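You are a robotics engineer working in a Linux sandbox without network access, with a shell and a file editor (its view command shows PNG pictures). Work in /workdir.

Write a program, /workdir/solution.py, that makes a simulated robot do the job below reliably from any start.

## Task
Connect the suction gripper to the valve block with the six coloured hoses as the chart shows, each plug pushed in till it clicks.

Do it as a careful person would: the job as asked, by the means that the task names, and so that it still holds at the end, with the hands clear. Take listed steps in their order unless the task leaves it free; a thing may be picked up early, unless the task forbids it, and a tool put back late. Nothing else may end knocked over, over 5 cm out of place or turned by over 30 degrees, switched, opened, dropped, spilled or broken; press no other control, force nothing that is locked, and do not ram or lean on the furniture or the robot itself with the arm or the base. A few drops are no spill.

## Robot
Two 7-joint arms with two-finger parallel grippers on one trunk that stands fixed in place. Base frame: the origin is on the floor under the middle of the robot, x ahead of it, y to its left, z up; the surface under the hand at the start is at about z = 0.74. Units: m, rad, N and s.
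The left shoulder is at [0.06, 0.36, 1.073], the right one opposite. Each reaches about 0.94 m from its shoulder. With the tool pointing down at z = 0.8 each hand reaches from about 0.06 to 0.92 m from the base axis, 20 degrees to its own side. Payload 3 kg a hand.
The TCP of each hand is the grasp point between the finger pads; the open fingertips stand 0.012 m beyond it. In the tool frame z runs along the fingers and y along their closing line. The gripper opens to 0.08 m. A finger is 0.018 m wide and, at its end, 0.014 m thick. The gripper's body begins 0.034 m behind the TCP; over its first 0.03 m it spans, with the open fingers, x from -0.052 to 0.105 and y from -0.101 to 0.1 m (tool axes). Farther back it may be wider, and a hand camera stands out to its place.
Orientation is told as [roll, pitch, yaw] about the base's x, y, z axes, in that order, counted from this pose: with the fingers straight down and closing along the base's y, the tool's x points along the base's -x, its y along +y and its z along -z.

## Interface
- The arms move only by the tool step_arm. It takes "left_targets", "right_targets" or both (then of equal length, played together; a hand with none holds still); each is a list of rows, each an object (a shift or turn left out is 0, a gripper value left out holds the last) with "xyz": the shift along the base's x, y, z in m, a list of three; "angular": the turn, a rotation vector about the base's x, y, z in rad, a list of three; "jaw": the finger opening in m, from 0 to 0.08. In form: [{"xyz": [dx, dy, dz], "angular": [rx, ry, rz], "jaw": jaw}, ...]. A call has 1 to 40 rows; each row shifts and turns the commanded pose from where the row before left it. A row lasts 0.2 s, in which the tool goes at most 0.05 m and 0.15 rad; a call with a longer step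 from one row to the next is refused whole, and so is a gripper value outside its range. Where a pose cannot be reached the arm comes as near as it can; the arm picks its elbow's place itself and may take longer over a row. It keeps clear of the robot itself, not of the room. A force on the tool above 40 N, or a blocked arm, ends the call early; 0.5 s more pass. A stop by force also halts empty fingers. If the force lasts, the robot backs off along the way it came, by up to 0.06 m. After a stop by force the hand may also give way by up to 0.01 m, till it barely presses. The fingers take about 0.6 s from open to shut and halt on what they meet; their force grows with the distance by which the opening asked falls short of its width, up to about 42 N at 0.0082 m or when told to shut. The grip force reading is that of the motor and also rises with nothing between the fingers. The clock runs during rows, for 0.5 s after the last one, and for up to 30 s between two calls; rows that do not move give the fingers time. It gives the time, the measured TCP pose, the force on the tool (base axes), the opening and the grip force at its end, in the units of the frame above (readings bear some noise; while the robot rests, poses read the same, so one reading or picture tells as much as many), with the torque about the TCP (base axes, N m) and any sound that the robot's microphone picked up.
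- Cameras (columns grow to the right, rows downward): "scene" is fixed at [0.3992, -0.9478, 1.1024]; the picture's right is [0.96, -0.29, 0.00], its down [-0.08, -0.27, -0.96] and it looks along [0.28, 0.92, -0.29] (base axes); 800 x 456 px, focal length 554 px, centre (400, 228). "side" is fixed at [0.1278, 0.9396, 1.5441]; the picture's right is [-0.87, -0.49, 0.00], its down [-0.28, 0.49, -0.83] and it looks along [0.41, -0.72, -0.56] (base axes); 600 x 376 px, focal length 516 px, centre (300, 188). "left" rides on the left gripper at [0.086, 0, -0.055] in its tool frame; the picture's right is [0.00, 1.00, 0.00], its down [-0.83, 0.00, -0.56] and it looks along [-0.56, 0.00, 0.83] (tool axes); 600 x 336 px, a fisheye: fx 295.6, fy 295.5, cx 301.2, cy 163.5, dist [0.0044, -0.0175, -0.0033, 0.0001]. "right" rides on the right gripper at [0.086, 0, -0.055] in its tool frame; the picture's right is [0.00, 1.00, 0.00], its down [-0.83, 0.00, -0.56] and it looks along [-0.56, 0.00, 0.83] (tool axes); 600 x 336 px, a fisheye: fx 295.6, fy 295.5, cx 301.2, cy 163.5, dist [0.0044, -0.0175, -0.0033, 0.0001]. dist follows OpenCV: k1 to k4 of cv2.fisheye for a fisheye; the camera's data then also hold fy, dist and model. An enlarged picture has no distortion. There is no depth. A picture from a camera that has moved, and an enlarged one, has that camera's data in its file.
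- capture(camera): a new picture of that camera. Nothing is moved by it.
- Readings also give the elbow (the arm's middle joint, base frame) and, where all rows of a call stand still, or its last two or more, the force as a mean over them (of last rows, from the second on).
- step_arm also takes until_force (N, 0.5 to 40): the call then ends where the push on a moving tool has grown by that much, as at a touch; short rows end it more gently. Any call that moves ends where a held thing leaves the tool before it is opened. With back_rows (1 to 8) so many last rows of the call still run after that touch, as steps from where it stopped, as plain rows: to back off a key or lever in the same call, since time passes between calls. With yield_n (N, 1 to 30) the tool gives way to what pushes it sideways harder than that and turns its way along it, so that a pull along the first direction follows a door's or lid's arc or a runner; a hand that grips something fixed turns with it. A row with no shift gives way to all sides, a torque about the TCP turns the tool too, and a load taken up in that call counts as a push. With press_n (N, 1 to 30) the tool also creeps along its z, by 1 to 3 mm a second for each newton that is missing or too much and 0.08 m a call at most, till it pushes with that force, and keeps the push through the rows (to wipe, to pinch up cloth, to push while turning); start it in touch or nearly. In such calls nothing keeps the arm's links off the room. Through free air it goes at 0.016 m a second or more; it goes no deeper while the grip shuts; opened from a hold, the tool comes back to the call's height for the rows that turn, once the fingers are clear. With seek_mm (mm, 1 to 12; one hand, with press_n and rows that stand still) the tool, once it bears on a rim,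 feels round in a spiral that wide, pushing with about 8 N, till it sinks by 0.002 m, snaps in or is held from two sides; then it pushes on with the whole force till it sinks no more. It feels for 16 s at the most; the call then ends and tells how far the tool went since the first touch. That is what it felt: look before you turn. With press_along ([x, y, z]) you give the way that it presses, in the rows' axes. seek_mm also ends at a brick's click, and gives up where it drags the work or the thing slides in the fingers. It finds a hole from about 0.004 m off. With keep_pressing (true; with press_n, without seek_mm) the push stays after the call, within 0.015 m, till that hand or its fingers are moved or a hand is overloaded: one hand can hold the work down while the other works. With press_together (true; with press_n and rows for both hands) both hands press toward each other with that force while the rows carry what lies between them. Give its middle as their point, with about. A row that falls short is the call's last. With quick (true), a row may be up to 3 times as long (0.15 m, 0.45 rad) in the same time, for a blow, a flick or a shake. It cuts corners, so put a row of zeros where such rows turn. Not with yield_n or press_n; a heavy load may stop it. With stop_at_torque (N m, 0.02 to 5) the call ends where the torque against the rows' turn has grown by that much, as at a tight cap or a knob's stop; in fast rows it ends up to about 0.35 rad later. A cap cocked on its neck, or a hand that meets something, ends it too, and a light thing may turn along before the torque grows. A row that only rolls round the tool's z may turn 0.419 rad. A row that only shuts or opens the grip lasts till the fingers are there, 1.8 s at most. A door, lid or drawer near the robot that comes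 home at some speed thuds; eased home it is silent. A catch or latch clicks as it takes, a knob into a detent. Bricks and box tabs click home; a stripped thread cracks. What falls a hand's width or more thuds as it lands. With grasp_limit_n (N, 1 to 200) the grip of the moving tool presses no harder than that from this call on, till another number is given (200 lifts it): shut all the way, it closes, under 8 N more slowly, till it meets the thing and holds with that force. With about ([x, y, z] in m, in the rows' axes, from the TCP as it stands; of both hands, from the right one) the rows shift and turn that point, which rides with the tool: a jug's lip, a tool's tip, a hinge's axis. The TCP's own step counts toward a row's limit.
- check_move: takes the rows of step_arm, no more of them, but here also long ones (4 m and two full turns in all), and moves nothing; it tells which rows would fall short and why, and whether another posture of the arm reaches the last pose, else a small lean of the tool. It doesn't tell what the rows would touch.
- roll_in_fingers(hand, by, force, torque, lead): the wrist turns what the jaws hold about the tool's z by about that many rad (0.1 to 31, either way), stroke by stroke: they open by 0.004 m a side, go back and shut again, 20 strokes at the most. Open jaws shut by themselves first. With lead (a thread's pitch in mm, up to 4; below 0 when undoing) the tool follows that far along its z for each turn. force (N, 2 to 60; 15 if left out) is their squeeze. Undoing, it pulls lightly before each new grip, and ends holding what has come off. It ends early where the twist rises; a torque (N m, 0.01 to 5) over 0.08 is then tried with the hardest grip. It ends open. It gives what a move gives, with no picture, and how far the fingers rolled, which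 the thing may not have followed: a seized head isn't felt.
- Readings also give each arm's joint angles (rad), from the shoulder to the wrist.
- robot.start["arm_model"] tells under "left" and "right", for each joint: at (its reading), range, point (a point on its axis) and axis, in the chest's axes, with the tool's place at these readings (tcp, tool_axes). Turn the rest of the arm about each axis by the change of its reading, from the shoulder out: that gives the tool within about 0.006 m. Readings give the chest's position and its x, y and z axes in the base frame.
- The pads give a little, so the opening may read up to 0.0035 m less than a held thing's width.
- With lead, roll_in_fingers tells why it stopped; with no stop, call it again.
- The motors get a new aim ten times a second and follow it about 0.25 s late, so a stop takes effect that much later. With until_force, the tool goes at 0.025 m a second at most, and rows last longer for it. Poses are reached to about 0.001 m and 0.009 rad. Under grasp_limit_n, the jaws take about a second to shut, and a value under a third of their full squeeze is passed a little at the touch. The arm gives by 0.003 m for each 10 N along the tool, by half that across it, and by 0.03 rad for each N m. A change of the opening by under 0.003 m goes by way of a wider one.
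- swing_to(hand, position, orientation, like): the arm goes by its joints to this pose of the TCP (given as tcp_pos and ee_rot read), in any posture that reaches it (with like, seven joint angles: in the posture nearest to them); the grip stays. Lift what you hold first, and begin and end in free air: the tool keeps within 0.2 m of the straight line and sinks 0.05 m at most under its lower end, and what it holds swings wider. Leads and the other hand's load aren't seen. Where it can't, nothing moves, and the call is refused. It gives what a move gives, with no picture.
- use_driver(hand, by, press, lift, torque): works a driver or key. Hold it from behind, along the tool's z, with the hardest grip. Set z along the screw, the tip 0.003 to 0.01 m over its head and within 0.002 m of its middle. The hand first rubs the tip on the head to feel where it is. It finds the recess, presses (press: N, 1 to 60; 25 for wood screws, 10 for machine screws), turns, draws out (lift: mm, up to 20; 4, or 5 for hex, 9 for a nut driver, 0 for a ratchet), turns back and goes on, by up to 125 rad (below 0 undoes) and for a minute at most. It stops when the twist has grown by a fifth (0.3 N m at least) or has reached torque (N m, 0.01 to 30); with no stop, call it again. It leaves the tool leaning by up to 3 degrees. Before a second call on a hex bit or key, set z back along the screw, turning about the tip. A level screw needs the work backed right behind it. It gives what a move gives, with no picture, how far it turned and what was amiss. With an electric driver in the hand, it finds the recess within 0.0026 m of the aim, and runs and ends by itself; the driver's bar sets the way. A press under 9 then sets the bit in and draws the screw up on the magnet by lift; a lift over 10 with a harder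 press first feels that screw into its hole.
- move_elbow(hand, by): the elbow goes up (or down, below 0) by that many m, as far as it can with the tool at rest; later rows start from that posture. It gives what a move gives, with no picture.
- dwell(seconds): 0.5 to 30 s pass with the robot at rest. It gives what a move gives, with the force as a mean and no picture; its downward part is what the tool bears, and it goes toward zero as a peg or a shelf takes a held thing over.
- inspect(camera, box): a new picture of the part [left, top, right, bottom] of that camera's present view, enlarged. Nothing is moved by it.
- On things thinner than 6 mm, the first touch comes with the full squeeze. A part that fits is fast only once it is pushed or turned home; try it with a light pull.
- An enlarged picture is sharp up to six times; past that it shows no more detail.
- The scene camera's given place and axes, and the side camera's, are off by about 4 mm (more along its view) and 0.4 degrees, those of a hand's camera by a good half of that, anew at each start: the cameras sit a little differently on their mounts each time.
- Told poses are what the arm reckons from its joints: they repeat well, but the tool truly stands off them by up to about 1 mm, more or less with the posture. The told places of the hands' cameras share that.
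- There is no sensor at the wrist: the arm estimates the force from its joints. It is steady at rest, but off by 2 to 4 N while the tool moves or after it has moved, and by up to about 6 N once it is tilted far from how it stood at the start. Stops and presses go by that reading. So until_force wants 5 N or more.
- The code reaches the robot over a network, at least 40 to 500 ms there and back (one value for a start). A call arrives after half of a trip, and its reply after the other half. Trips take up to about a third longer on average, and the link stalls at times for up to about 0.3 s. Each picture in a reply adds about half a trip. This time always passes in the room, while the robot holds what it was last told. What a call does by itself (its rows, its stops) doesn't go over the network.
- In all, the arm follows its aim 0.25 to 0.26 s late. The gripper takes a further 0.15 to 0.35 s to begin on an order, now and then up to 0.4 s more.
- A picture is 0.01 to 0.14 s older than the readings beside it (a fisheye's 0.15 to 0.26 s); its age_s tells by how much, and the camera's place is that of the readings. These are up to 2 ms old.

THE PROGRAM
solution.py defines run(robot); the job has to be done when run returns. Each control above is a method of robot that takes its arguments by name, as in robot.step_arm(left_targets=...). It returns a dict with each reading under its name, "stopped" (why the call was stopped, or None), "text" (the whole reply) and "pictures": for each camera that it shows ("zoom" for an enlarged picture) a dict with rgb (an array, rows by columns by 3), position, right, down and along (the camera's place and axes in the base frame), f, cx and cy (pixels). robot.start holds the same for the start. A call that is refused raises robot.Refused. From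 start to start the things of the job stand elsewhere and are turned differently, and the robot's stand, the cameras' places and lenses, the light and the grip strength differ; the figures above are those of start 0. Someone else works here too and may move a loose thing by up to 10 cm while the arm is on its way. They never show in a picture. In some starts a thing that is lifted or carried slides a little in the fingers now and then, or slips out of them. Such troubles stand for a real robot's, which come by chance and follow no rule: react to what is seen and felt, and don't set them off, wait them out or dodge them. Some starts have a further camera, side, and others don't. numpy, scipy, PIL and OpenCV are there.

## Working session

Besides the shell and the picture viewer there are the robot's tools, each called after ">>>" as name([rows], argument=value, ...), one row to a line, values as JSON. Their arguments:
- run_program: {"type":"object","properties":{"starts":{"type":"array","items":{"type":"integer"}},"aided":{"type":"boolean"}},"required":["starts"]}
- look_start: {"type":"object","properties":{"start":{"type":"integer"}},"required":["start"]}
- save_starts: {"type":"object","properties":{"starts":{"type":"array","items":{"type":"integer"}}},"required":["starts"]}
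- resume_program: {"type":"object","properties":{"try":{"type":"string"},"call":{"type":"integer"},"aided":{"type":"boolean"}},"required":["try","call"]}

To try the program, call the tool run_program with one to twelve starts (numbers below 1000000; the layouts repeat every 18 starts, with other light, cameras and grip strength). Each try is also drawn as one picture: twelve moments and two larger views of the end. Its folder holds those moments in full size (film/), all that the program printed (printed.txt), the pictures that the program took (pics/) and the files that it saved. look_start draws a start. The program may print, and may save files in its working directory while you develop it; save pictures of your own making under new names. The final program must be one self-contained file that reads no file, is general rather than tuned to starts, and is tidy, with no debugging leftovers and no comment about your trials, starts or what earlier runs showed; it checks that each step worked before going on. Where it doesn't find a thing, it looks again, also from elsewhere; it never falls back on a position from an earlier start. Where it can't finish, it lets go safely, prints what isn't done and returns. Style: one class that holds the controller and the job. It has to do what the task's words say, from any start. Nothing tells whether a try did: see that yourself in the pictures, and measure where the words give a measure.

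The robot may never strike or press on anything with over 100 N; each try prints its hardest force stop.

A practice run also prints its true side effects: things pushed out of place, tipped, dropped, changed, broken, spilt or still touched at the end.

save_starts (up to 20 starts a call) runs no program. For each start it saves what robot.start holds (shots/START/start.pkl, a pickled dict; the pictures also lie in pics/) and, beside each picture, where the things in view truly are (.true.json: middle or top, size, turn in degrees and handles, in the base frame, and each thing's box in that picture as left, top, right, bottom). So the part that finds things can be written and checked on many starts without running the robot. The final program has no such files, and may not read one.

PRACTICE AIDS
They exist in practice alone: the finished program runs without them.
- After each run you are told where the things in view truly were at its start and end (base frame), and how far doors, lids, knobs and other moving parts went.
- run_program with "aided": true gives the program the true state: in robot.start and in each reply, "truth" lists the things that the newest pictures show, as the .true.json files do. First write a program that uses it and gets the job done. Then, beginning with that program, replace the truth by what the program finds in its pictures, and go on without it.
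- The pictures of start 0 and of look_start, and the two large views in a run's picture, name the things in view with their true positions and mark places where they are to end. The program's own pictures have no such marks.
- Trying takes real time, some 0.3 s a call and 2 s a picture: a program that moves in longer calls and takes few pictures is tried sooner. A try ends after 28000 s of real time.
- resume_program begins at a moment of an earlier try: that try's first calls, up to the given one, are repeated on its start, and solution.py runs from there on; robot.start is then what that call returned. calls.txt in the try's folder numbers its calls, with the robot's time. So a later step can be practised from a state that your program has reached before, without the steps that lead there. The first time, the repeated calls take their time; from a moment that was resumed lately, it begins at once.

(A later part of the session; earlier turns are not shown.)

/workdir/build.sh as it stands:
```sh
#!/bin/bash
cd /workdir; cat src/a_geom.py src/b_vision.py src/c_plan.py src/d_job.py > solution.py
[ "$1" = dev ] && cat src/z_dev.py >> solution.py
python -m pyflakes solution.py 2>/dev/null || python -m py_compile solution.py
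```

```bash
cd /workdir && cat src/c_plan.py
```

```text
# ---------------------------------------------------------------------------- grips

def within_reach(site, hand, pose, margin):
    axis = tool_axes(pose)[:, 2]
    arm = pose[:3] - WRIST_BACK * axis - site.shoulders[hand]
    along = arm @ axis
    aside = np.linalg.norm(arm - along * axis) - WRIST_ASIDE
    turn = np.degrees(SIDE[hand] * (pose[3] - bearing(arm)))
    return np.hypot(along, aside) < WRIST_REACH - margin and -195 < turn < 125


def possible(site, hand, pose, jaw=0.03, margin=0.004):
    """Whether a hand reaches a pose and keeps clear of the blocks and the chart there."""
    return within_reach(site, hand, pose, min(margin, 0.008)) and gap_to(hand_points(pose, jaw), site.solids) > margin


def drawn_in(site, hand, pose, most=0.3):
    """The pose, brought as much nearer to the robot as is needed for it to be possible."""
    nearer = [shifted(pose, [-back, 0, 0]) for back in np.arange(0, most, 0.01)]
    return next((pose for pose in nearer if possible(site, hand, pose, margin=0.01)), nearer[-1])


def port_of(site, hand, colour):
    return port_places(site.rows[hand])[site.ports[hand][colour]]


def behind_blocks(site, place):
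    return place[0] > site.face + 0.05


def grip_pose(spot, yaw, tilt, lean=0.0):
    """The pose that points at a spot on a plug or hose, with the fingertips spot.lift over the table."""
    pose = make_pose([*spot.place, TABLE + spot.radius], yaw, tilt, lean)
    axis, lowest = tool_axes(pose)[:, 2], hand_points(pose, spot.jaw)[:, 2].min()
    return shifted(pose, axis * (TABLE + spot.lift - lowest) / axis[2])


def seat_pose(site, hand, colour, pose):
    """Where a hand stands when the plug that it took from the table at this pose has clicked home."""
    yaw = site.rows[hand][2]
    seat = make_pose(port_of(site, hand, colour) - (SEATED + GRIP_BACK) * ahead(yaw), yaw, pose[4])
    axis = tool_axes(seat)[:, 2]
    return shifted(seat, axis * (pose[2] - TABLE - PLUG_RADIUS) / axis[2])


def ready_pose(site, hand, colour, spot):
    """A pose that takes a plug at this spot so that it can be pushed in as it is held, or None."""
    for skew, tilt in itertools.product(spot.skews, (0.1,) if spot.lift == SHALLOW else (0.26, 0.38, 0.15)):
        pose = grip_pose(spot, wrap(spot.heading, SIDE[hand] * np.pi / 2) + skew, tilt)
        if (possible(site, hand, pose, spot.jaw, spot.margin) and not behind_blocks(site, spot.place)
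                and possible(site, hand, seat_pose(site, hand, colour, pose), margin=0)):
            return pose
    return None


def carrying_poses(site, hand, spot):
    """The poses that take a hose or plug at this spot, with the camera on either side."""
    tilts = (0.0, 0.2, -0.2, -0.5, -0.8) if spot.radius == PLUG_RADIUS else (0.0, 0.2, -0.2)
    leans = (0.0, 0.12, -0.12, 0.22, -0.22) if spot.lift == DEEP and behind_blocks(site, spot.place) else (0.0,)
    for yaw in wrap(spot.heading, SIDE[hand] * np.pi / 2) - SIDE[hand] * np.array([0.0, np.pi]):
        poses = (grip_pose(spot, yaw + skew, tilt, lean) for skew, lean, tilt in itertools.product(spot.skews, leans, tilts))
        yield from itertools.islice((pose for pose in poses if possible(site, hand, pose, spot.jaw, spot.margin)), 1)


def hose_places(end, most):
    """Places on a hose up to most from its plug, with the heading and the length to the plug's middle."""
    slacks = end.slack + TRACE_STEP * np.arange(len(end.course))
    usable = (slacks > PLUG_HALF + 0.014) & (slacks < most)
    return end.course[usable], bearing(-np.gradient(end.course, axis=0))[usable], slacks[usable]


def finger_spots(site, view, colour, places, headings, slacks, radius, lift):
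    """Those of the places where fingers can come down round a thing of this radius, each with its cost.

    A close map is taken at its word; a far one leaves more margin to the blocks, and less to other hoses."""
    if not len(places):
        return

    def values(layer, *spans):
        return look_up(view, layer, local_points(places, headings, lattice(*spans, step=0.003)))

    close = view.step < 0.001
    loops = np.max([0 * view.things, *(view.layers[name] for name, _ in site.seated if name != colour)], 0)
    things = view.bulky if lift == SHALLOW else np.maximum(view.things, cv2.dilate(loops, disc(0.003 / view.step)))
    own = np.maximum(view.layers[colour], view.layers["brass"] * (slacks[0] < PLUG_HALF))
    shown = values(cv2.dilate(own, disc(0.0015 / view.step)), (-0.007, 0.007), (0, 0)).min(1) > 0.45
    crossed = values(loops, (-0.008, 0.024), (-0.011, 0.011)).max(1) > 0.55
    spares = side_room(view, things, places, headings, radius) + 1.5 * view.step - FINGER_THICKNESS
    roomy = spares.min(1) > (-0.005 if lift == SHALLOW else 0.001 if close else -0.001)
    for k in np.flatnonzero(shown & roomy & (look_up(view, view.inland, places) > 0.008)):
        gaps = np.clip(spares[k] / 2, 0.0018, 0.006)
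        cost = 0.5 * ramp(spares[k], 0.007, 0.002).max() + 2.0 * ramp(spares[k], 0.002, -0.005).max()
        yield Record(index=k, place=places[k] + (gaps[0] - gaps[1]) / 2 * unit(headings[k] + np.pi / 2),
                     heading=headings[k], jaw=2 * radius + gaps.sum(), radius=radius, lift=lift, slack=slacks[k],
                     margin=0.001 if close else 0.005, skews=(0.0, 0.12, -0.12) if close else (0.0,),
                     cost=cost + 0.3 * (lift == SHALLOW) + 1.5 * crossed[k])


def find_grips(site, hand, view, end, most_slack=0.4):
    """The ways in which a hand can take one end of a hose, the best first.

    slack is the length of hose from the fingers to the plug's middle, and heading the way to it.
    With a ready grip the plug can be pushed in; any other only serves to lay the plug elsewhere."""
    spots = list(finger_spots(site, view, end.colour, *hose_places(end, most_slack), HOSE_RADIUS, 0.0))
    for lift, slack in itertools.product((DEEP, SHALLOW), (GRIP_BACK, -NOSE)) if end.plug else ():
        place = end.plug.middle - slack * unit(end.plug.heading)
        spots += finger_spots(site, view, end.colour, place[None], [end.plug.heading], [slack], PLUG_RADIUS, lift)
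    grips = []
    for spot in spots:
        ready = ready_pose(site, hand, end.colour, spot) if spot.slack == GRIP_BACK else None
        for pose in [ready] if ready is not None else carrying_poses(site, hand, spot):
            grip = Record(**vars(spot), colour=end.colour, pose=pose, ready=ready is not None)
            grip.cost += 0.0 if grip.ready else 1.6 + 9 * abs(spot.slack) + 0.5 * np.abs(pose[4:]).sum()
            grips.append(grip)
    return sorted(grips, key=lambda grip: grip.cost)


def choose_grips(site, view, ends, busy):
    """The best grip on these ends beside a busy hand's pose, by hand; both plugs, if both are easy."""
    alone = len(ends) == 2
    offers = [(hand, grip) for hand, end in ends.items() for grip in find_grips(site, hand, view, end, 0.4 if alone else 0.25)]
    for _, grip in offers:
        grip.cost += 1.5 * sum(colour == grip.colour and distance(place, grip.place) < 0.018 for colour, place in site.misses)
    grips, poses = {}, dict(busy)
    for hand, grip in sorted(offers, key=lambda offer: offer[1].cost):
        if hand not in poses and grip.cost < (1.2 if grips else 7.0) and hands_apart({**poses, hand: grip.pose}):
            grips[hand], poses[hand] = grip, grip.pose
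    return grips


# ---------------------------------------------------------------------------- moving a plug by its hose

def plan_drawing(site, hand, view, end, pose):
    """Where a hand that stands at pose draws the hose, so that the other can take this end; and the cost.

    Where no good place is seen, the end is drawn to the middle of the table."""
    farthest = np.array([np.clip(pose[0], site.face - 0.17, site.face - 0.07), site.middle + SIDE[hand] * 0.61])
    goals = [(farthest, SIDE[hand] * np.pi / 2, 3.0)] if SIDE[hand] * (farthest[1] - pose[1]) > 0.02 else []
    if end:
        places, headings, slacks = hose_places(end, 0.5)
        pulls = bearing(farthest - places)
        headings = pulls + np.pi + wrap(headings - pulls - np.pi) / 2
        costs = np.full(len(places), 3.0)
        for lift in DEEP, SHALLOW:
            for spot in finger_spots(site, view, end.colour, places, headings, slacks, PLUG_RADIUS, lift):
                if spot.cost < costs[spot.index] and ready_pose(site, OTHER[hand], end.colour, spot) is not None:
                    costs[spot.index] = spot.cost
        costs = np.maximum(costs, ndimage.gaussian_filter1d(costs, 2.5, mode="nearest")) + 0.5 * slacks
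        span = max(DRAWN_SPAN, (distance(pose, end.place) - GRIP_BACK) * (pose[2] > TABLE + 0.05))
        goals += [(place + span * unit(pull), pull, cost) for place, pull, cost in zip(places, pulls, costs) if cost < 2.5]
    for place, pull, cost in sorted(goals, key=lambda goal: goal[2]):
        goal = make_pose([*place, DRAWING_HEIGHT], wrap(pull, SIDE[hand] * np.pi / 2), pose[4])
        if abs(place[1] - site.middle) < 0.635 and possible(site, hand, goal):
            return goal, 0.8 + cost
    return None, np.inf


def free_spots(site, hand, view, grip):
    """Places and headings for a plug that is to be taken anew, the roomiest and handiest first."""
    others = np.max([layer for name, layer in view.layers.items() if name not in (grip.colour, "brass")], 0)
    taken = cv2.morphologyEx((others > 0.55).astype(np.uint8), cv2.MORPH_OPEN, np.ones((2, 2), np.uint8)) > 0
    room = ndimage.distance_transform_edt(~taken & view.seen) * view.step
    places = lattice((site.face - 0.22, site.face + 0.02), (site.middle - 0.62, site.middle + 0.62), step=0.02)
    outward = SIDE[hand] * (places[:, 1] - site.middle)
    need = 0.035 + 0.12 * grip.slack
    spots = []
    for turn in np.radians([90, 65, 115, 35, 0]):
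        heading = SIDE[hand] * turn
        along = local_points(places, heading, lattice((-0.04, 0.02), (0, 0), step=0.02))
        inland = look_up(view, view.inland, along).min(1)
        scores = (3 * np.minimum(look_up(view, room, along).min(1) / need, 1) - 0.3 * abs(turn - np.pi / 2)
                  - 1.5 * np.abs(outward - 0.38) - 3 * np.abs(places[:, 0] - site.face + 0.13) - ramp(inland, 0.12, 0.05))
        inside = (inland > need + 0.015) & (outward > 0)
        spots += [(score, place, heading) for score, place in zip(scores[inside], places[inside])]
    return [Record(place=place, heading=heading, jaw=0.03, radius=PLUG_RADIUS, lift=DEEP, skews=(0.0,), margin=0.6 * need)
            for _, place, heading in sorted(spots, key=lambda spot: -spot[0])]


def turned_yaw(hand, grip, heading):
    """The yaw at which a hand holds its end of the hose so that the plug points along heading."""
    return grip.pose[3] + heading - wrap(grip.heading, SIDE[hand] * np.pi / 2)


def laying_path(hand, grip, spot):
    """Waypoints that let a plug down at a spot and lay its hose straight behind it, up to the fingers."""
    back = -ahead(spot.heading) * grip.slack
    foot = np.array([*spot.place, grip.pose[2]])
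    arc = [foot + back * np.cos(angle) + UP * (grip.slack * np.sin(angle) + 0.02) for angle in (0.9, 0.6, 0.3, 0.0)]
    top = [*arc[0][:2], np.clip(TABLE + grip.slack + 0.05, DRAWING_HEIGHT, TABLE + 0.32)]
    return [make_pose(point, turned_yaw(hand, grip, spot.heading), grip.pose[4]) for point in [top, *arc]]


def following_path(site, hand, grip, path, span):
    """Waypoints for a hand that holds the same hose, span along it from the hand that goes by path."""
    yaw = turned_yaw(hand, grip, SIDE[hand] * np.pi / 2)
    x = np.clip(path[-1][0], site.face - 0.18, site.face - 0.12)
    places = [[x, pose[1] + SIDE[hand] * 0.92 * span, max(pose[2], TABLE + 0.08)] for pose in path]
    return [drawn_in(site, hand, make_pose(place, yaw, grip.pose[4]), 0.08) for place in places]


def plan_laying(site, hand, view, held):
    """The paths by which a hand lays its plug at a free place where it can take it anew, or None."""
    grip, other = held[hand], OTHER[hand]
    rest = HOSE_LENGTH + 2 * PLUG_HALF - grip.slack
    tether = port_of(site, other, grip.colour) if (grip.colour, other) in site.seated else None
    for spot in free_spots(site, hand, view, grip):
        paths = {hand: laying_path(hand, grip, spot)}
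        if tether is not None and max(np.linalg.norm(pose[:3] - tether) for pose in paths[hand]) > rest - 0.1:
            continue
        if ready_pose(site, hand, grip.colour, spot) is None:
            continue
        if held[other]:
            paths[other] = following_path(site, other, held[other], paths[hand], rest - held[other].slack)
        if (all(possible(site, name, pose) for name, path in paths.items() for pose in path)
                and all(hands_apart(dict(zip(paths, leg))) for leg in zip(*paths.values()))):
            return paths
    return None


def fetching_path(site, hand, yaw, tilt):
    """Waypoints that draw a hose out from behind the blocks, lift all of it, and lower it in front of them."""
    stations = [(0.0, 0.6, 0.26), (0.1, 0.6, 0.5), (0.15, 0.34, 0.62), (0.17, 0.1, 0.6), (0.14, 0.3, 0.32)]
    places = [[site.face - back, site.middle + SIDE[hand] * out, TABLE + up] for back, out, up in stations]
    return [drawn_in(site, hand, make_pose(place, yaw, tilt), 0.05) for place in places]
```

```bash
cd /workdir && cat src/d_job.py | head -420
```

```text
# ---------------------------------------------------------------------------- the job

class Setback(Exception):
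    """A step that did not work out; the job goes on from what is then seen."""


class HoseJob:
    def __init__(self, robot):
        self.robot = robot
        self.reply = robot.start
        self.heard = ""
        self.pose = {hand: np.zeros(6) for hand in HANDS}
        self.axes = {}
        for hand in HANDS:
            self.take_reading(hand)
        chest, chest_axes = np.array(self.reply["chest position"]), np.array(self.reply["chest axes"])
        shoulders = {hand: chest + self.reply["arm_model"][hand]["point"][0] @ chest_axes for hand in HANDS}
        self.site = Record(shoulders=shoulders, rows={}, ports={}, solids=[], misses=[], seated=set(),
                           face=0.78, middle=0.0)
        self.camera_error = {hand: np.zeros(3) for hand in HANDS}
        self.held = {hand: None for hand in HANDS}
        self.failures = dict.fromkeys(COLOURS, 0)
        self.table_view = None

    # ------------------------------------------------------------------------ moving

    def take_reading(self, hand):
        """Counts further moves of a hand from its measured pose."""
        turn = Rotation.from_euler("xyz", self.reply[hand + "_ee_rot"])
        yaw, pitch, lean = turn.as_euler("ZYX")
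        self.axes[hand] = turn.as_matrix() @ TOOL_DOWN
        self.pose[hand] = make_pose(self.reply[hand + "_tcp_pos"], wrap(yaw, self.pose[hand][3]), -pitch, lean)

    def row_to(self, hand, pose, jaw):
        axes = tool_axes(pose)
        row = {"xyz": (pose - self.pose[hand])[:3].tolist(),
               "angular": Rotation.from_matrix(axes @ self.axes[hand].T).as_rotvec().tolist()}
        self.pose[hand], self.axes[hand] = pose, axes
        return row if jaw is None else {**row, "jaw": float(jaw)}

    def step(self, rows, **options):
        """Sends rows to the hands; tells whether they got to the end. Raises if a hand lost its hold."""
        try:
            self.reply = self.robot.step_arm(**{hand + "_targets": rows[hand] for hand in rows}, **options)
        except self.robot.Refused as refusal:
            for hand in rows:
                self.take_reading(hand)
            raise Setback(f"a move was refused ({refusal})") from refusal
        self.heard += " ".join(line for line in self.reply["text"].splitlines() if line.startswith("heard"))
        arrived = not self.reply["stopped"] and all(
            np.linalg.norm(self.pose[hand][:3] - self.reply[hand + "_tcp_pos"]) < 0.02 for hand in rows)
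        for hand in () if arrived else rows:
            self.take_reading(hand)
        for hand, grip in self.held.items():
            if grip and self.reply[hand + "_width"] < 0.6 * grip.width:
                self.held[hand] = None
                self.set_jaw(hand, 0.02)
                raise Setback(f"the {grip.colour} hose slipped from the {hand} hand")
        return arrived

    def follow(self, paths, pace=0.035, jaws=None, **options):
        """Leads hands through their waypoints together, pace m a row, or up to a touch if that is asked."""
        legs = [dict(zip(paths, leg)) for leg in zip(*paths.values())]
        while legs:
            rows, room = {hand: [] for hand in paths}, 40
            while legs:
                spans = np.array([goal - self.pose[hand] for hand, goal in legs[0].items()])
                count = min(39, int(np.ceil(max(np.linalg.norm(spans[:, :3], axis=1).max() / pace,
                                                np.linalg.norm(spans[:, 3:], axis=1).max() / 0.11))))
                room -= count + 1
                if room < 0:
                    break
                for hand, goal in legs.pop(0).items():
                    track = [*np.linspace(self.pose[hand], goal, count + 1)[1:], goal]
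                    rows[hand] += [self.row_to(hand, pose, (jaws or {}).get(hand)) for pose in track]
            if not self.step(rows, **options) and "until_force" not in options:
                raise Setback(f"a move ended early ({self.reply['stopped'] or 'it fell short'})")

    def go(self, hand, *path, jaw=None, **options):
        self.follow({hand: path}, jaws={hand: jaw}, **options)

    def go_exactly(self, hand, pose, **options):
        """Goes to a pose in free air and makes up for what the readings then show to be missing."""
        self.go(hand, pose, **options)
        self.take_reading(hand)
        if np.linalg.norm((self.pose[hand] - pose)[:3]) > 0.001 or np.abs(self.pose[hand] - pose)[3:].max() > 0.015:
            self.go(hand, pose)
        self.pose[hand], self.axes[hand] = pose, tool_axes(pose)

    def set_jaw(self, hand, jaw):
        self.step({hand: [{"jaw": float(jaw)}]})

    def travel(self, targets, **options):
        """Moves hands to these poses over the blocks; an empty hand that is in the way steps aside."""
        for hand in set(HANDS) - set(targets):
            if not self.held[hand] and not hands_apart({**self.pose, **targets}):
                targets = {**targets, hand: self.beside(hand, self.survey_pose(hand), targets[OTHER[hand]])}
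        paths = {}
        for hand, target in targets.items():
            start, end = (at_height(pose, max(pose[2], TRAVEL_HEIGHT)) for pose in (self.pose[hand], target))
            midway = (start + end) / 2
            if any(gap_to(hand_points(pose), self.site.solids) < 0.01 for pose in np.linspace(start, end, 8)):
                midway[0] = min(midway[0], self.site.face - 0.2)
            paths[hand] = [start, midway, end, target]
        self.follow(paths, **options)

    def unwind(self, hand):
        """Brings an arm whose joints have wound up back to its first posture, with the tool where it is."""
        first = self.robot.start[hand + "_joint angles"]
        if np.abs(np.subtract(self.reply[hand + "_joint angles"], first))[[0, 2, 4]].max() > 1.5:
            with contextlib.suppress(self.robot.Refused):
                self.reply = self.robot.swing_to(hand=hand, position=self.reply[hand + "_tcp_pos"],
                                                 orientation=self.reply[hand + "_ee_rot"], like=first)
                self.take_reading(hand)

    def beside(self, hand, pose, other):
        """The pose, moved outward till it is clear of the other hand."""
        while not hands_apart({hand: pose, OTHER[hand]: other}):
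            pose = shifted(pose, [0, 0.02 * SIDE[hand], 0])
        return drawn_in(self.site, hand, pose)

    # ------------------------------------------------------------------------ looking

    def camera_axes(self, hand):
        return CAMERA_AXES @ self.axes[hand].T

    def look(self, hand, box=None):
        """A picture from a hand's camera, or an enlarged part of it, with the outlines of both hands."""
        reply = self.robot.inspect(camera=hand, box=box) if box else self.robot.capture(camera=hand)
        picture = dict(reply["pictures"]["zoom" if box else hand])
        picture["position"] = picture["position"] + self.camera_error[hand] @ self.camera_axes(hand)
        outlines = {name: [carried(self.pose[name], part) for part in hand_parts(round(self.reply[name + "_width"], 3))]
                    for name in HANDS}
        picture["hands"] = outlines[hand][:2] + outlines[OTHER[hand]]
        return picture

    def survey_pose(self, hand, view=0):
        """Poses to look at the table from: the front, the ends of the blocks, and nearer the blocks."""
        back, out, yaw, tilt = [(0.274, 0.25, 0.0, 0.0), (-0.04, 0.36, -1.9, -0.1), (0.15, 0.42, 0.0, -0.2)][view % 3]
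        site, side = self.site, SIDE[hand]
        return drawn_in(site, hand, make_pose([site.face - back, site.middle + side * out, SURVEY_HEIGHT], side * yaw, tilt))

    def look_from(self, poses):
        """A picture from each of these hands, with its fingers open and out of the way."""
        for hand in list(poses):
            if self.held[OTHER[hand]]:
                poses[hand] = self.beside(hand, poses[hand], self.pose[OTHER[hand]])
        self.travel(poses, jaws=dict.fromkeys(poses, 0.08))
        return {hand: self.look(hand) for hand in poses}

    def map_of(self, pictures, x_span, y_span, step, height=TABLE + PLUG_RADIUS):
        return top_view(pictures, x_span, y_span, step, [box_corners(box) for box in self.site.solids], height)

    def survey(self, hands, views=(0,)):
        """A map of the table, from the cameras of these hands."""
        pictures = []
        for view in views:
            pictures += self.look_from({hand: self.survey_pose(hand, view) for hand in hands}).values()
            for hand in hands if view == 0 else ():
                self.unwind(hand)
        face, middle = self.site.face, self.site.middle
        return self.map_of(pictures, (face - 0.38, face + 0.2), (middle - 0.75, middle + 0.75), 0.0015)

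    def port_view(self, hand):
        row = self.site.rows[hand]
        return make_pose(np.array([*row[:2], TRAVEL_HEIGHT]) - 0.06 * ahead(row[2]), row[2], 0.2)

    def find_blocks(self):
        """Finds the port rows, and which of the two blocks is the black suction gripper."""
        site, pictures = self.site, {hand: [self.reply["pictures"][hand]] for hand in HANDS}
        site.solids = [make_box(np.zeros(3), np.eye(3), (0.0, 2.0), (-1.0, 1.0), (0.0, TABLE))]
        for back, out in (0.27, 0.25), (0.2, 0.17), (0.32, 0.35):
            far = self.look_from({hand: make_pose([site.face - back, SIDE[hand] * out, SURVEY_HEIGHT]) for hand in HANDS})
            site.rows = {hand: spot_ports(far[hand], (0.66, 0.95), sorted((0.0, SIDE[hand] * 0.45))) for hand in HANDS}
            if site.rows["left"][1] - site.rows["right"][1] < 0.28:
                continue
            near = self.look_from({hand: self.port_view(hand) for hand in HANDS})
            fits = {}
            for hand in HANDS:
                pictures[hand] += [far[hand], near[hand]]
                error = camera_error(pictures[hand])
                near[hand]["position"] = near[hand]["position"] + error @ camera_axes(near[hand])
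                fits[hand] = (*fit_ports(near[hand], site.rows[hand]), error)
            if min(score for _, score, _ in fits.values()) > 0.3:
                break
        else:
            raise Setback("the two rows of ports were not found")
        for hand in HANDS:
            site.rows[hand], _, self.camera_error[hand] = fits[hand]
        suction = min(HANDS, key=lambda hand: block_shade(near[hand], site.rows[hand]))
        site.solids = [box for hand in HANDS for box in block_solids(site.rows[hand], feet=hand != suction)]
        site.face = min(row[0] for row in site.rows.values())
        site.middle = np.mean([row[1] for row in site.rows.values()])
        return suction

    def read_chart(self, suction):
        """Reads which two ports each hose joins; suction is the hand on the lettered block's side."""
        site = self.site
        spans = (site.face, site.face + 0.28), (site.middle - 0.36, site.middle + 0.36)
        for back, rise, aside in (0.15, 0.0, 0.0), (0.08, 0.03, 0.05), (0.2, 0.06, -0.06), (0.1, 0.06, -0.1):
            poses = {hand: make_pose([site.face - back, site.middle + SIDE[hand] * 0.17, SURVEY_HEIGHT + rise], 0, 0.4)
                     for hand in HANDS}
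            chart = max((find_chart(picture, *spans) for picture in self.look_from(poses).values()), key=lambda fit: fit[2])[0]
            column = chart_points(chart, LETTER_COLUMN, BAR_HEIGHTS)
            y = column[:, 1].mean() + aside
            hand = "left" if y > 0 else "right"
            pose = make_pose([min(site.face - back, column[-1, 0] - 0.25), y, SURVEY_HEIGHT + rise], 0, 0.4)
            picture = self.look_from({hand: drawn_in(site, hand, pose)})[hand]
            chart, colours, clarity = find_chart(picture, chart[0] + np.array([-0.03, 0.03]), chart[1] + np.array([-0.04, 0.04]))
            middle = project(picture, chart_points(chart, LETTER_COLUMN, BAR_HEIGHTS)).mean(0)
            left, top = np.clip(middle - 80, 0, np.array(picture["rgb"].shape[1::-1]) - 161).astype(int).tolist()
            letters, lead = read_letters(self.look(hand, [left, top, left + 160, top + 160]), chart)
            if clarity > 0.3 and lead > 0.08:
                site.solids.append(chart_solid(chart))
                site.ports = {OTHER[suction]: dict(zip(colours, range(6))), suction: dict(zip(colours, letters))}
                return
        raise Setback("the chart could not be read")

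    def wanting(self, colour):
        """The hands that have neither taken nor plugged in their end of a hose."""
        return [hand for hand in HANDS if not self.held[hand] and (colour, hand) not in self.site.seated]

    def loose_ends(self, view, colour):
        """The ends of a hose that are neither held nor plugged in, each by the hand that is to take it."""
        hands = self.wanting(colour)
        if len(hands) == 2:
            ends = find_ends(view, colour)
            if len(ends) == 1:
                ends.append(far_end(colour, ends[0].course))
            return dict(zip(hands, sorted(ends, key=lambda end: -end.place[1])))
        other = OTHER[hands[0]]
        if self.held[other]:
            return dict(zip(hands, find_ends(view, colour, [self.pose[other]])))
        port, yaw = port_of(self.site, other, colour), self.site.rows[other][2]
        return dict(zip(hands, find_ends(view, colour, [port]) or [
            far_end(colour, trace_hose(view, colour, port[:2] - 0.03 * unit(yaw), yaw + np.pi, HOSE_LENGTH))]))

    def look_closely(self, hand, grip):
        """The grip as it is best taken, by a picture from just above it; None if there is none near."""
        height = TABLE + grip.radius
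        view = self.map_of([self.look(hand)], *(grip.place[:, None] + [-0.075, 0.075]), 0.0006, height)
        if grip.radius == PLUG_RADIUS:
            plugs = [plug for plug in find_plugs(view, grip.colour) if distance(plug.middle, grip.place) < 0.04]
            end = hose_end(view, grip.colour, plugs[0], 0.05) if plugs else None
        else:
            end = stretch_near(view, grip.colour, grip.place, grip.heading, grip.slack)
        grips = [near for near in (find_grips(self.site, hand, view, end) if end else [])
                 if abs(near.pose[3] - grip.pose[3]) < 0.8 and near.cost < grip.cost + 1.1
                 and hands_apart({**self.pose, hand: near.pose})]
        return grips[0] if grips else None

    # ------------------------------------------------------------------------ handling

    def take(self, grips):
        """Takes these grips, without lifting; tells whether all hold. A hand that fails stays empty."""
        self.travel({hand: shifted(grip.pose, UP * HOVER) for hand, grip in grips.items()},
                    jaws={hand: grip.jaw for hand, grip in grips.items()})
        for hand, planned in grips.items():
            grip = self.look_closely(hand, planned)
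            if not grip or not self.close_on(hand, grip):
                self.site.misses.append((planned.colour, planned.place))
        return all(self.held[hand] for hand in grips)

    def close_on(self, hand, grip):
        """Comes down round a plug or hose and shuts the fingers; tells whether they hold just that."""
        self.go(hand, shifted(grip.pose, UP * 0.04), jaw=grip.jaw)
        self.go_exactly(hand, shifted(grip.pose, UP * 0.02), pace=0.02)
        self.go(hand, grip.pose, pace=0.002, until_force=8)
        if self.reply[hand + "_tcp_pos"][2] < grip.pose[2] + 0.003:
            self.set_jaw(hand, 0.0)
            grip.width = self.reply[hand + "_width"]
            if (0.01 if grip.ready else 0.001) < grip.width < 2 * grip.radius + 0.0003:
                grip.pose[2] = self.reply[hand + "_tcp_pos"][2]
                self.held[hand] = grip
                return True
            self.set_jaw(hand, grip.jaw)
        self.go(hand, shifted(self.pose[hand], UP * HOVER))
        return False

    def let_go(self, hand):
        grip, self.held[hand] = self.held[hand], None
        self.set_jaw(hand, 2 * grip.radius + 0.01)
        self.go(hand, at_height(self.pose[hand], TRAVEL_HEIGHT))

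    def lifting_paths(self, hands, height):
        """Waypoints that lift a hose straight up, and then clear of the blocks."""
        raised = {hand: at_height(self.pose[hand], max(self.pose[hand][2], height)) for hand in hands}
        back = [min(0.0, self.site.face - 0.08 - min(pose[0] for pose in raised.values())), 0, 0]
        return {hand: [pose, shifted(pose, back)] for hand, pose in raised.items()}

    def draw(self, hand, pose):
        """Pulls the held hose along its length, so that its other plug trails over the table."""
        self.go(hand, at_height(self.pose[hand], DRAWING_HEIGHT), pose, pace=0.02)

    def lay_out(self, hand):
        """Lays the hand's end of the hose at a free place, and lets go."""
        site, grip = self.site, self.held[hand]
        laying = plan_laying(site, hand, self.table_view, self.held)
        if not laying:
            return self.lay_down(hand)
        paths = self.lifting_paths(laying, laying[hand][0][2])
        if len(laying) == 1:
            self.make_way(OTHER[hand])
            if behind_blocks(site, self.pose[hand]) and (grip.colour, OTHER[hand]) not in site.seated:
                paths[hand][1:] = fetching_path(site, hand, *laying[hand][0][3:5])
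        self.follow({name: paths[name] + laying[name] for name in laying}, pace=0.025)
        self.go(hand, at_height(self.pose[hand], grip.pose[2] + 0.003), pace=0.003, until_force=8)
        self.let_go(hand)

    def lay_down(self, hand):
        """Lays the hose down below the hand, or as near as there is room."""
        place = self.held[hand].pose.copy()
        place[[0, 1, 3]] = max(self.pose[hand][0], self.site.face - 0.2), *self.pose[hand][[1, 3]]
        place = drawn_in(self.site, hand, shifted(place, UP * 0.003))
        self.travel({hand: shifted(place, UP * 0.03)}, pace=0.025)
        self.go(hand, place, pace=0.003, until_force=8)
        self.let_go(hand)

    def make_way(self, hand):
        self.travel({hand: drawn_in(self.site, hand, shifted(self.survey_pose(hand), [0, SIDE[hand] * 0.2, 0]))})

    def put_down(self):
        """Empties the hands over the table."""
        for hand in HANDS * 3:
            try:
                if self.held[hand] and self.held[OTHER[hand]]:
                    self.lay_down(hand)
                elif self.held[hand]:
                    self.lay_out(hand)
            except Setback:
                continue
        for hand in HANDS:
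            if self.held[hand]:
                self.let_go(hand)

    def carry_to_ports(self, colour):
        """Brings the held plugs in front of their ports, high enough to clear the other plugs."""
        site, hands = self.site, [hand for hand in HANDS if self.held[hand]]
        before = {hand: at_height(shifted(seat_pose(site, hand, colour, self.held[hand].pose),
                                          -STANDOFF * ahead(site.rows[hand][2])), TRAVEL_HEIGHT - 0.04) for hand in hands}
        if len(hands) == 2:
            before["right"] = self.beside("right", before["right"], before["left"])
        else:
            self.make_way(OTHER[hands[0]])
        self.follow({hand: path + [shifted(before[hand], [-0.02, 0, 0.04]), before[hand]]
                     for hand, path in self.lifting_paths(hands, TRAVEL_HEIGHT).items()}, pace=0.025)

    def push_in(self, hand, colour):
        """Pushes the held plug into its port till it clicks, feeling for the hole if need be; lets go."""
        seat = seat_pose(self.site, hand, colour, self.held[hand].pose)
        along = ahead(seat[3])
        before = shifted(seat, -STANDOFF * along)
        self.go(hand, at_height(before, self.pose[hand][2]), shifted(before, UP * 0.02), pace=0.025)
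        clicks = self.heard.count("snap")
        for seek in 6, 11:
            self.go_exactly(hand, before, pace=0.012)
            self.go(hand, shifted(seat, 0.01 * along), pace=0.002, until_force=23)
            if self.heard.count("snap") == clicks:
                self.step({hand: [{}] * 3}, press_n=22, seek_mm=seek, press_along=along.tolist())
                self.take_reading(hand)
            if self.heard.count("snap") > clicks:
                self.site.seated.add((colour, hand))
                return self.let_go(hand)
            self.go(hand, shifted(self.pose[hand], -((self.pose[hand] - before)[:3] @ along) * along), pace=0.01)
        self.held[hand].ready = False
        raise Setback(f"the {colour} plug in the {hand} hand did not click")

    def plug_in(self, colour):
        """Pushes in the held plugs, the one with the less certain grip first."""
        self.carry_to_ports(colour)
        for hand in sorted((hand for hand in HANDS if self.held[hand]), key=lambda hand: -self.held[hand].cost):
            self.push_in(hand, colour)
            if self.held[OTHER[hand]]:
                self.make_way(hand)

    def connect(self, colour, ends):
        """Gets each loose plug of a hose into a hand, and pushes them in."""
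        view, draws, idle = self.table_view, 0, 0
        for _ in range(16):
            busy = {hand: self.pose[hand] for hand in HANDS if self.held[hand]}
            unready = [hand for hand in busy if not self.held[hand].ready]
            try:
                if unready:
                    view = None
                    self.lay_out(unready[0])
                    continue
                if not self.wanting(colour):
                    return self.plug_in(colour)
                if not view:
                    view = self.survey(self.wanting(colour), views=(0, 2) if idle else (0,))
                    ends = self.loose_ends(view, colour)
                ends = {hand: end for hand, end in ends.items() if hand not in busy}
                grips = choose_grips(self.site, view, ends, busy)
                goal, cost = None, np.inf
                if busy and draws < 4:
                    (holder, pose), = busy.items()
                    goal, cost = plan_drawing(self.site, holder, view, ends.get(OTHER[holder]), pose)
                if cost < min((grip.cost for grip in grips.values()), default=np.inf):
                    view, draws = None, draws + 1
                    self.draw(holder, goal)
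                elif not grips:
                    view, idle = None, idle + 1
                elif not self.take(grips):
                    view = None
            except Setback as setback:
                print(f"Trying again: {setback}.")
                view = None
            if idle > 1:
                break
        raise Setback(f"the plugs of the {colour} hose could not be got at")

    # ------------------------------------------------------------------------ the whole

    def unfinished(self):
        return [colour for colour in COLOURS if any((colour, hand) not in self.site.seated for hand in HANDS)]

    def next_hose(self):
        """The hose to do next, and its loose ends: one that lies on top, near the blocks or the table's edge."""
        for views in (0,), (0, 1), (0, 2):
            self.table_view = view = self.survey(HANDS, views)
```

```bash
cd /workdir && sed -n 415,480p src/d_job.py; cat src/z_dev.py; cat src/a_geom.py
```

```text
        return [colour for colour in COLOURS if any((colour, hand) not in self.site.seated for hand in HANDS)]

    def next_hose(self):
        """The hose to do next, and its loose ends: one that lies on top, near the blocks or the table's edge."""
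        for views in (0,), (0, 1), (0, 2):
            self.table_view = view = self.survey(HANDS, views)
            found = {colour: self.loose_ends(view, colour) for colour in self.unfinished()}
            costs = {}
            for colour, ends in found.items():
                grips = choose_grips(self.site, view, ends, {})
                if grips:
                    first = max(ends.values(), key=lambda end: end.trust)
                    at_edge = look_up(view, view.inland, first.course).min() < 0.02
                    depth = self.site.face - np.percentile(first.course[:, 0], [50, 100]).mean()
                    costs[colour] = (0.3 * sum(grips[hand].cost if hand in grips else 1.5 for hand in ends) + 30 * depth
                                     + 0.8 * len(lying_on(view, first) & set(found)) + 2.5 * self.failures[colour] - 4.0 * at_edge)
            if costs and (all(found.values()) or len(views) > 1):
                colour = min(costs, key=costs.get)
                return colour, found[colour]
        self.site.misses.clear()
        raise Setback("no loose hose was found that can be taken")

    def check_ports(self):
        """Looks at all ports, and takes those off the list that don't show their plug pushed home."""
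        self.heard = ""
        pictures = self.look_from({hand: self.port_view(hand) for hand in HANDS})
        for hand, picture in pictures.items():
            shown = port_colours(picture, self.site.rows[hand], 0.018)
            self.site.seated -= {(colour, hand) for colour, port in self.site.ports[hand].items() if shown[colour][port] < 0.3}

    def run(self):
        try:
            self.read_chart(self.find_blocks())
        except Setback as setback:
            return print(f"No hose is connected: {setback}.")
        setbacks = 0
        while self.unfinished() and setbacks < 14:
            colour = None
            try:
                colour, ends = self.next_hose()
                self.connect(colour, ends)
                if not self.unfinished() or "pop" in self.heard:
                    self.check_ports()
            except Setback as setback:
                print(f"Trying again: {setback}.")
                setbacks += 1 if colour else 5
                if colour:
                    self.failures[colour] += 1
                self.put_down()
        self.travel({hand: self.survey_pose(hand) for hand in HANDS})
        left = self.unfinished()
        print("Not connected: " + ", ".join(left) + "." if left else "All six hoses are connected.")


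def run(robot):
    HoseJob(robot).run()


# ===== development logging (not part of the final program)
import time as _t, pickle as _pk, traceback as _tb
np.set_printoptions(precision=4, suppress=True, linewidth=200)
_LOG = open("log.txt", "w"); _T0 = _t.time(); _N = [0]; _J = [None]
_BGR = dict(red=(0,0,255),orange=(0,140,255),yellow=(0,255,255),green=(0,255,0),blue=(255,80,0),black=(255,0,255))
def _log(*a):
    print("%6.1f" % _J[0].reply["clock"], *a, file=_LOG, flush=True)
def _g(g):
    return None if g is None else "%s %s %s d=%.3f jaw=%.3f c=%.2f" % (g.colour, ("SHALLOW" if g.lift == SHALLOW else "READY") if g.ready else "plug" if g.radius > .005 else "hose", g.pose.round(3), g.slack, g.jaw, g.cost)
def _draw(view, ends=(), grips=(), name="map"):
    im = (np.clip(view.image*200, 0, 255)).astype(np.uint8)[:, :, ::-1].copy(); im[~view.table] //= 2; im[~view.seen] = (90, 60, 60)
    px = lambda p: np.int32(((p-view.origin)/view.step)[..., ::-1]*16)
    for e in ends:
        for q in px(e.course[::2]): cv2.circle(im, tuple(map(int, q)), 10, (255, 255, 255), -1, cv2.LINE_AA, 4)
        if e.plug: cv2.polylines(im, [px(local_points(e.plug.middle, e.plug.heading, np.array([[-.024,.011],[.01,.011],[.03,0],[.01,-.011],[-.024,-.011]])))], True, _BGR[e.colour], 1, cv2.LINE_AA, 4)
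    for g in grips:
        for s in (1, -1):
            cv2.polylines(im, [px(local_points(g.pose[:2], g.pose[3], np.array([[-.009,g.jaw/2],[.009,g.jaw/2],[.009,g.jaw/2+.014],[-.009,g.jaw/2+.014]])*[1,s]))], True, (255,255,0), 1, cv2.LINE_AA, 4)
    _N[0] += 1; f = "m%03d_%s.jpg" % (_N[0], name); cv2.imwrite(f, im[::-1, ::-1], [1, 92]); return f
def _wrap(owner, name, before=None, after=None):
    f = owner[name] if isinstance(owner, dict) else getattr(owner, name)
    def w(*a, **k):
        if before: before(*a, **k)
        try: r = f(*a, **k)
        except Setback as e:
            _log("  !!", name, e); raise
        if after: after(r, *a, **k)
        return r
    owner.__setitem__(name, w) if isinstance(owner, dict) else setattr(owner, name, w)
_C = [0]; _CAP = 950
class _TimeUp(BaseException): pass
class _Robot:
    def __init__(s, r): s.r = r; s.start = r.start; s.Refused = r.Refused
    def __getattr__(s, n):
        def f(**k):
            if _J[0].reply["clock"] > _CAP: raise _TimeUp
            _C[0] += 1; r = getattr(s.r, n)(**k)
            if n == "swing_to": _log("SWING", k["hand"], _J[0].reply[k["hand"]+"_joint angles"], r[k["hand"]+"_joint angles"], r["stopped"])
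            if n == "step_arm":
                for h in HANDS:
                    if h + "_targets" in k:
                        print("%6.1f     #%d %s n=%d" % (r["clock"], _C[0], h[0], len(k[h+"_targets"])), {a: b for a, b in k.items() if "targets" not in a and a != "press_along"} or "", r[h+"_tcp_pos"], r[h+"_ee_rot"], "err", (1e3*(r[h+"_tcp_pos"]-_J[0].pose[h][:3])).round(1), "F", r[h+"_force"], "w", r[h+"_width"], "J", np.round(r[h+"_joint angles"], 1), file=_LOG)
                x = [l[:110 if "as much as" in l else 400] for l in r["text"].split("\n") if not l.startswith(("left_", "right_", "chest", "clock", "stops so far")) and "joints allow" not in l]
                if x: print("           ", x, file=_LOG)
            return r
        return f
_V = [None, None]
def _fg(r, site, hand, view, end, *a): _V[:] = view, end
_wrap(globals(), "find_grips", after=_fg)
def _mv(r, s, *a, **k):
    _V[:] = r, None
    _pk.dump(dict(args=a, site=s.site, pose=s.pose, held=s.held), open("v%04d.pkl" % s.reply["clock"], "wb"))
_wrap(HoseJob, "map_of", after=_mv)
_wrap(HoseJob, "find_blocks", after=lambda r, s: _log("blocks", s.site.rows, r, s.camera_error))
_wrap(globals(), "fit_ports", after=lambda r, *a: _log("fit_ports", r))
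_wrap(globals(), "read_letters", after=lambda r, *a: _log("letters", r, a[1]))
_wrap(HoseJob, "read_chart", after=lambda r, s, _: _log("chart", s.site.ports))
_F = {}
def _le(r, s, view, colour):
    _F[colour] = r; _log("  ends", colour, {h[0]: (e.place.round(3), round(float(e.trust), 2)) for h, e in r.items()})
    if any(s.held.values()) or view is not s.table_view: _log("   ", _draw(view, r.values()))
_wrap(HoseJob, "loose_ends", after=_le)
_wrap(HoseJob, "next_hose", before=lambda s: _F.clear(), after=lambda r, s: _log("NEXT", r[0], "call", _C[0], _draw(s.table_view, [e for x in _F.values() for e in x.values()], choose_grips(s.site, s.table_view, r[1], {}).values(), "next")))
_wrap(HoseJob, "take", before=lambda s, g: _log("take", {h[0]: _g(x) for h, x in g.items()}))
_wrap(HoseJob, "look_closely", after=lambda r, s, h, g: _log("close", h[0], _g(r), _V[1] and _V[1].plug and round(_V[1].plug.clarity, 2), _draw(_V[0], [_V[1]] if _V[1] else [], [r] if r else [], "close")))
_wrap(HoseJob, "close_on", after=lambda r, s, h, g: _log("gripped" if r else "MISSED", h[0], getattr(g, "width", None)))
_wrap(globals(), "plan_laying", after=lambda r, *a: _log("laying", r and {h[0]: p[-1].round(3) for h, p in r.items()}))
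_wrap(globals(), "plan_drawing", after=lambda r, *a: _log("drawing", r[0] if r[0] is None else r[0].round(3), round(float(r[1]), 2)))
for _n in ("draw", "lay_out", "lay_down", "put_down", "carry_to_ports", "check_ports"):
    _wrap(HoseJob, _n, before=lambda s, *a, _n=_n, **k: _log(_n, *a, k or ""))
_wrap(HoseJob, "push_in", before=lambda s, h, c: _log("push_in", h[0], c, "seat", seat_pose(s.site, h, c, s.held[h].pose)))
_wrap(globals(), "port_colours", after=lambda r, *a: _log("port_colours", {c: v.round(2) for c, v in r.items()}))
_print = print
def print(*a, **k):
    if "file" in k or not str(a[0]).startswith("Trying"): return _print(*a, **k)
    _log(*a)
def run(robot):
    job = HoseJob(_Robot(robot)); _J[0] = job
    try: job.run()
    except _TimeUp: print("TIME CAP", job.unfinished())
    finally:
        _log("END wall %.0f" % (_t.time() - _T0)); print("clock", job.reply["clock"], "wall %.0f" % (_t.time() - _T0))
"""Connects the suction gripper to the valve block with six hoses, as the chart shows.

The hand cameras find the ports, read the chart and map the hoses. Each hose is taken by its
plugs, one in each hand, and each plug is pushed in till it clicks. A plug that the hand cannot
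get at is first drawn or carried by its hose to a free place on the table.

A pose is [x, y, z, yaw, tilt, lean]. At yaw 0 the hand camera looks along the base's x; tilt
tips the hand back toward its camera, and lean tips it toward one of its fingers.
"""
import contextlib
import functools
import itertools
from types import SimpleNamespace as Record

import cv2
import numpy as np
from scipy import ndimage
from scipy.optimize import linear_sum_assignment, minimize
from scipy.spatial import cKDTree
from scipy.spatial.transform import Rotation

HANDS = ("left", "right")
SIDE = {"left": 1.0, "right": -1.0}
OTHER = {"left": "right", "right": "left"}
HUES = {"red": 1.0, "orange": 22.0, "yellow": 53.0, "green": 133.0, "blue": 220.0}
COLOURS = (*HUES, "black")
LETTERS = "ABCDEF"

# Sizes of the work, in m.
TABLE = 0.74
PLUG_RADIUS = 0.007
PLUG_HALF = 0.0235
HOSE_RADIUS = 0.0025
HOSE_LENGTH = 0.58
PORT_HEIGHT = 0.035
PORT_PITCH = 0.038
RING_RADIUS = 0.0075
SEATED = 0.011  # from a port's ring to the middle of a plug that has clicked home
CHART_SIZE = (0.42, 0.297)
CHART_LEAN = np.radians(30)
BAR_LENGTH, BAR_PITCH, BAR_WIDTH, LOWEST_BAR, LETTER_COLUMN = 0.233, 0.0304, 0.021, 0.065, 0.142

# Sizes of the robot, in m.
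FINGERTIP, FINGER_HALF_WIDTH, FINGER_THICKNESS = 0.012, 0.009, 0.014
WRIST_BACK, WRIST_ASIDE, WRIST_REACH, WRIST_SPACING = 0.207, 0.088, 0.713, 0.27
PAD_SPACING = 0.092  # between the middles of the open pads
PAD_MIDDLE = np.array([0.0, 0.0392, 0.0966])  # where a true hand camera sees them, in its axes
CAMERA_AXES = np.array([[0.0, 1.0, 0.0], [-0.83, 0.0, -0.56], [-0.56, 0.0, 0.83]])  # in the tool frame
TOOL_DOWN = np.diag([-1.0, 1.0, -1.0])

GRIP_BACK = 0.009  # a plug is gripped this far behind its middle, to be pushed in
NOSE = 0.014  # or this far before it, to be pulled out of a corner
DEEP, SHALLOW = 0.0008, 0.0045  # the fingertips' height in a plug's grip; a shallow one passes over hoses
DRAWN_SPAN = 0.595  # on the table, from a plug that is drawn by its hose to the hand that draws it
HOVER = 0.06  # the last look before a grip is taken from this far above it
STANDOFF = 0.021  # a plug is pushed in from this far before its seat
DRAWING_HEIGHT = TABLE + 0.095
TRAVEL_HEIGHT = TABLE + 0.15
SURVEY_HEIGHT = TABLE + 0.295
UP = np.array([0.0, 0.0, 1.0])


# ---------------------------------------------------------------------------- geometry

def unit(angle):
    """The direction in the table's plane that has this angle to the base's x."""
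    return np.stack([np.cos(angle), np.sin(angle)], -1)


def ahead(angle):
    """The same as unit, with a z."""
    return np.array([np.cos(angle), np.sin(angle), 0.0])


def distance(one, other):
    """The distance between two places or poses, as seen from above."""
    return np.linalg.norm(one[:2] - other[:2])


def bearing(vector):
    return np.arctan2(vector[..., 1], vector[..., 0])


def wrap(angle, middle=0.0):
    """The same angle, within half a turn of middle."""
    return (angle - middle + np.pi) % (2 * np.pi) - np.pi + middle


def make_pose(place, yaw=0.0, tilt=0.0, lean=0.0):
    return np.array([*place, yaw, tilt, lean], float)


def shifted(pose, by):
    return pose + np.array([*by, 0.0, 0.0, 0.0])


def at_height(pose, z):
    return shifted(pose, UP * (z - pose[2]))


def tool_axes(pose):
    return Rotation.from_euler("ZYX", pose[3:] * [1, -1, 1]).as_matrix() @ TOOL_DOWN


def lattice(*spans, step=0.012):
    """Points that fill a box, given as a (low, high) span for each axis."""
    ticks = [np.linspace(low, high, int(np.ceil(abs(high - low) / step)) + 1) for low, high in spans]
    return np.stack(np.meshgrid(*ticks, indexing="ij"), -1).reshape(-1, len(spans))


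@functools.lru_cache
def hand_parts(jaw):
    """The two fingers, the body, the camera and the wrist, each as points in the tool frame."""
    finger = np.vstack([lattice((-0.009, 0.009), (0.0, FINGER_THICKNESS), (-0.008, FINGERTIP)),
                        lattice((-0.011, 0.011), (0.0, 0.026), (-0.034, -0.034))]) + [0, jaw / 2, 0]
    body = np.vstack([lattice((-0.022, 0.022), (-0.102, 0.102), (-0.034, -0.034)),
                      lattice((-0.031, 0.031), (-0.103, 0.103), (-0.1, -0.06), step=0.03)])
    camera = lattice((0.072, 0.105), (-0.02, 0.02), (-0.085, -0.048), step=0.02)
    wrist = lattice((-0.05, 0.05), (-0.05, 0.05), (-0.26, -0.12), step=0.1)
    return [finger, finger * [1, -1, 1], body, camera, wrist]


def carried(pose, points):
    """Where points of the tool frame lie with the tool at this pose."""
    return pose[:3] + points @ tool_axes(pose).T


def hand_points(pose, jaw=0.03):
    return carried(pose, np.vstack(hand_parts(round(jaw, 3))))


def hands_apart(poses):
    """Whether the left hand lies wholly to the left of the right one, with room for the forearms."""
    if len(poses) < 2:
        return True
    left, right = (hand_points(poses[hand])[:, 1] for hand in HANDS)
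    wrists = [carried(poses[hand], -WRIST_BACK * UP)[1] for hand in HANDS]
    return left.min() > right.max() + 0.04 and wrists[0] - wrists[1] > WRIST_SPACING


def make_box(origin, axes, *spans):
    """A solid that covers the given spans along the rows of axes, counted from origin."""
    low, high = np.array(spans, float).T
    return Record(middle=origin + (low + high) / 2 @ axes, axes=axes, half=(high - low) / 2)


def box_corners(box):
    return box.middle + np.array(list(itertools.product((-1, 1), repeat=3))) * box.half @ box.axes


def gap_to(points, boxes):
    """The least distance from the points to any of the boxes; below 0 inside one."""
    return min((np.abs((points - box.middle) @ box.axes.T) - box.half).max(-1).min() for box in boxes)


def level_axes(yaw):
    """Rows: ahead, to the left, up."""
    return np.array([ahead(yaw), ahead(yaw + np.pi / 2), UP])


def port_places(row):
    """The six ports of a row that has its middle at [x, y, yaw], from left to right."""
    return [row[0], row[1], TABLE + PORT_HEIGHT] + np.outer(PORT_PITCH * (2.5 - np.arange(6)), ahead(row[2] + np.pi / 2))


def block_solids(row, feet):
    """The body of a block, the valves or cups on top of it, and its feet if it has any."""
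    foot, axes = np.array([row[0], row[1], TABLE]), level_axes(row[2])
    return [make_box(foot, axes, (0.0, 0.075), (-0.127, 0.127), (0.0, 0.071)),
            make_box(foot, axes, (0.022, 0.075), (-0.113, 0.113), (0.0, 0.103)),
            make_box(foot, axes, (0.02, 0.06), (-0.147, 0.147), (0.0, 0.012))][:3 if feet else 2]


def chart_points(chart, across, up):
    """Points on the face of a chart that stands at [x, y, yaw]; across runs to its right."""
    x, y, yaw = np.moveaxis(np.asarray(chart), -1, 0)[..., None]
    back = up * np.sin(CHART_LEAN)
    return np.stack(np.broadcast_arrays(x + across * np.sin(yaw) + back * np.cos(yaw),
                                        y - across * np.cos(yaw) + back * np.sin(yaw),
                                        TABLE + up * np.cos(CHART_LEAN)), -1)


def chart_solid(chart):
    foot, right, top = chart_points(chart, np.array([0.0, 1.0, 0.0]), np.array([0.0, 0.0, 1.0]))
    axes = np.array([right - foot, top - foot, np.cross(top - foot, right - foot)])
    return make_box(foot, axes, (-CHART_SIZE[0] / 2, CHART_SIZE[0] / 2), (0.0, CHART_SIZE[1]), (0.0, 0.02))


def polish(score, guess, scale):
    """The values near guess with the highest score; scale is the size of the first steps."""
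    size = len(guess)
    found = minimize(lambda step: -score(guess + step * scale), np.zeros(size), method="Nelder-Mead",
                     options={"initial_simplex": np.vstack([np.zeros(size), np.eye(size)]),
                              "xatol": 0.03, "fatol": 1e-4, "maxfev": 70 * size})
    return guess + found.x * scale, -found.fun
```

```bash
cd /workdir && ./build.sh dev && echo built
```

```text
built
```

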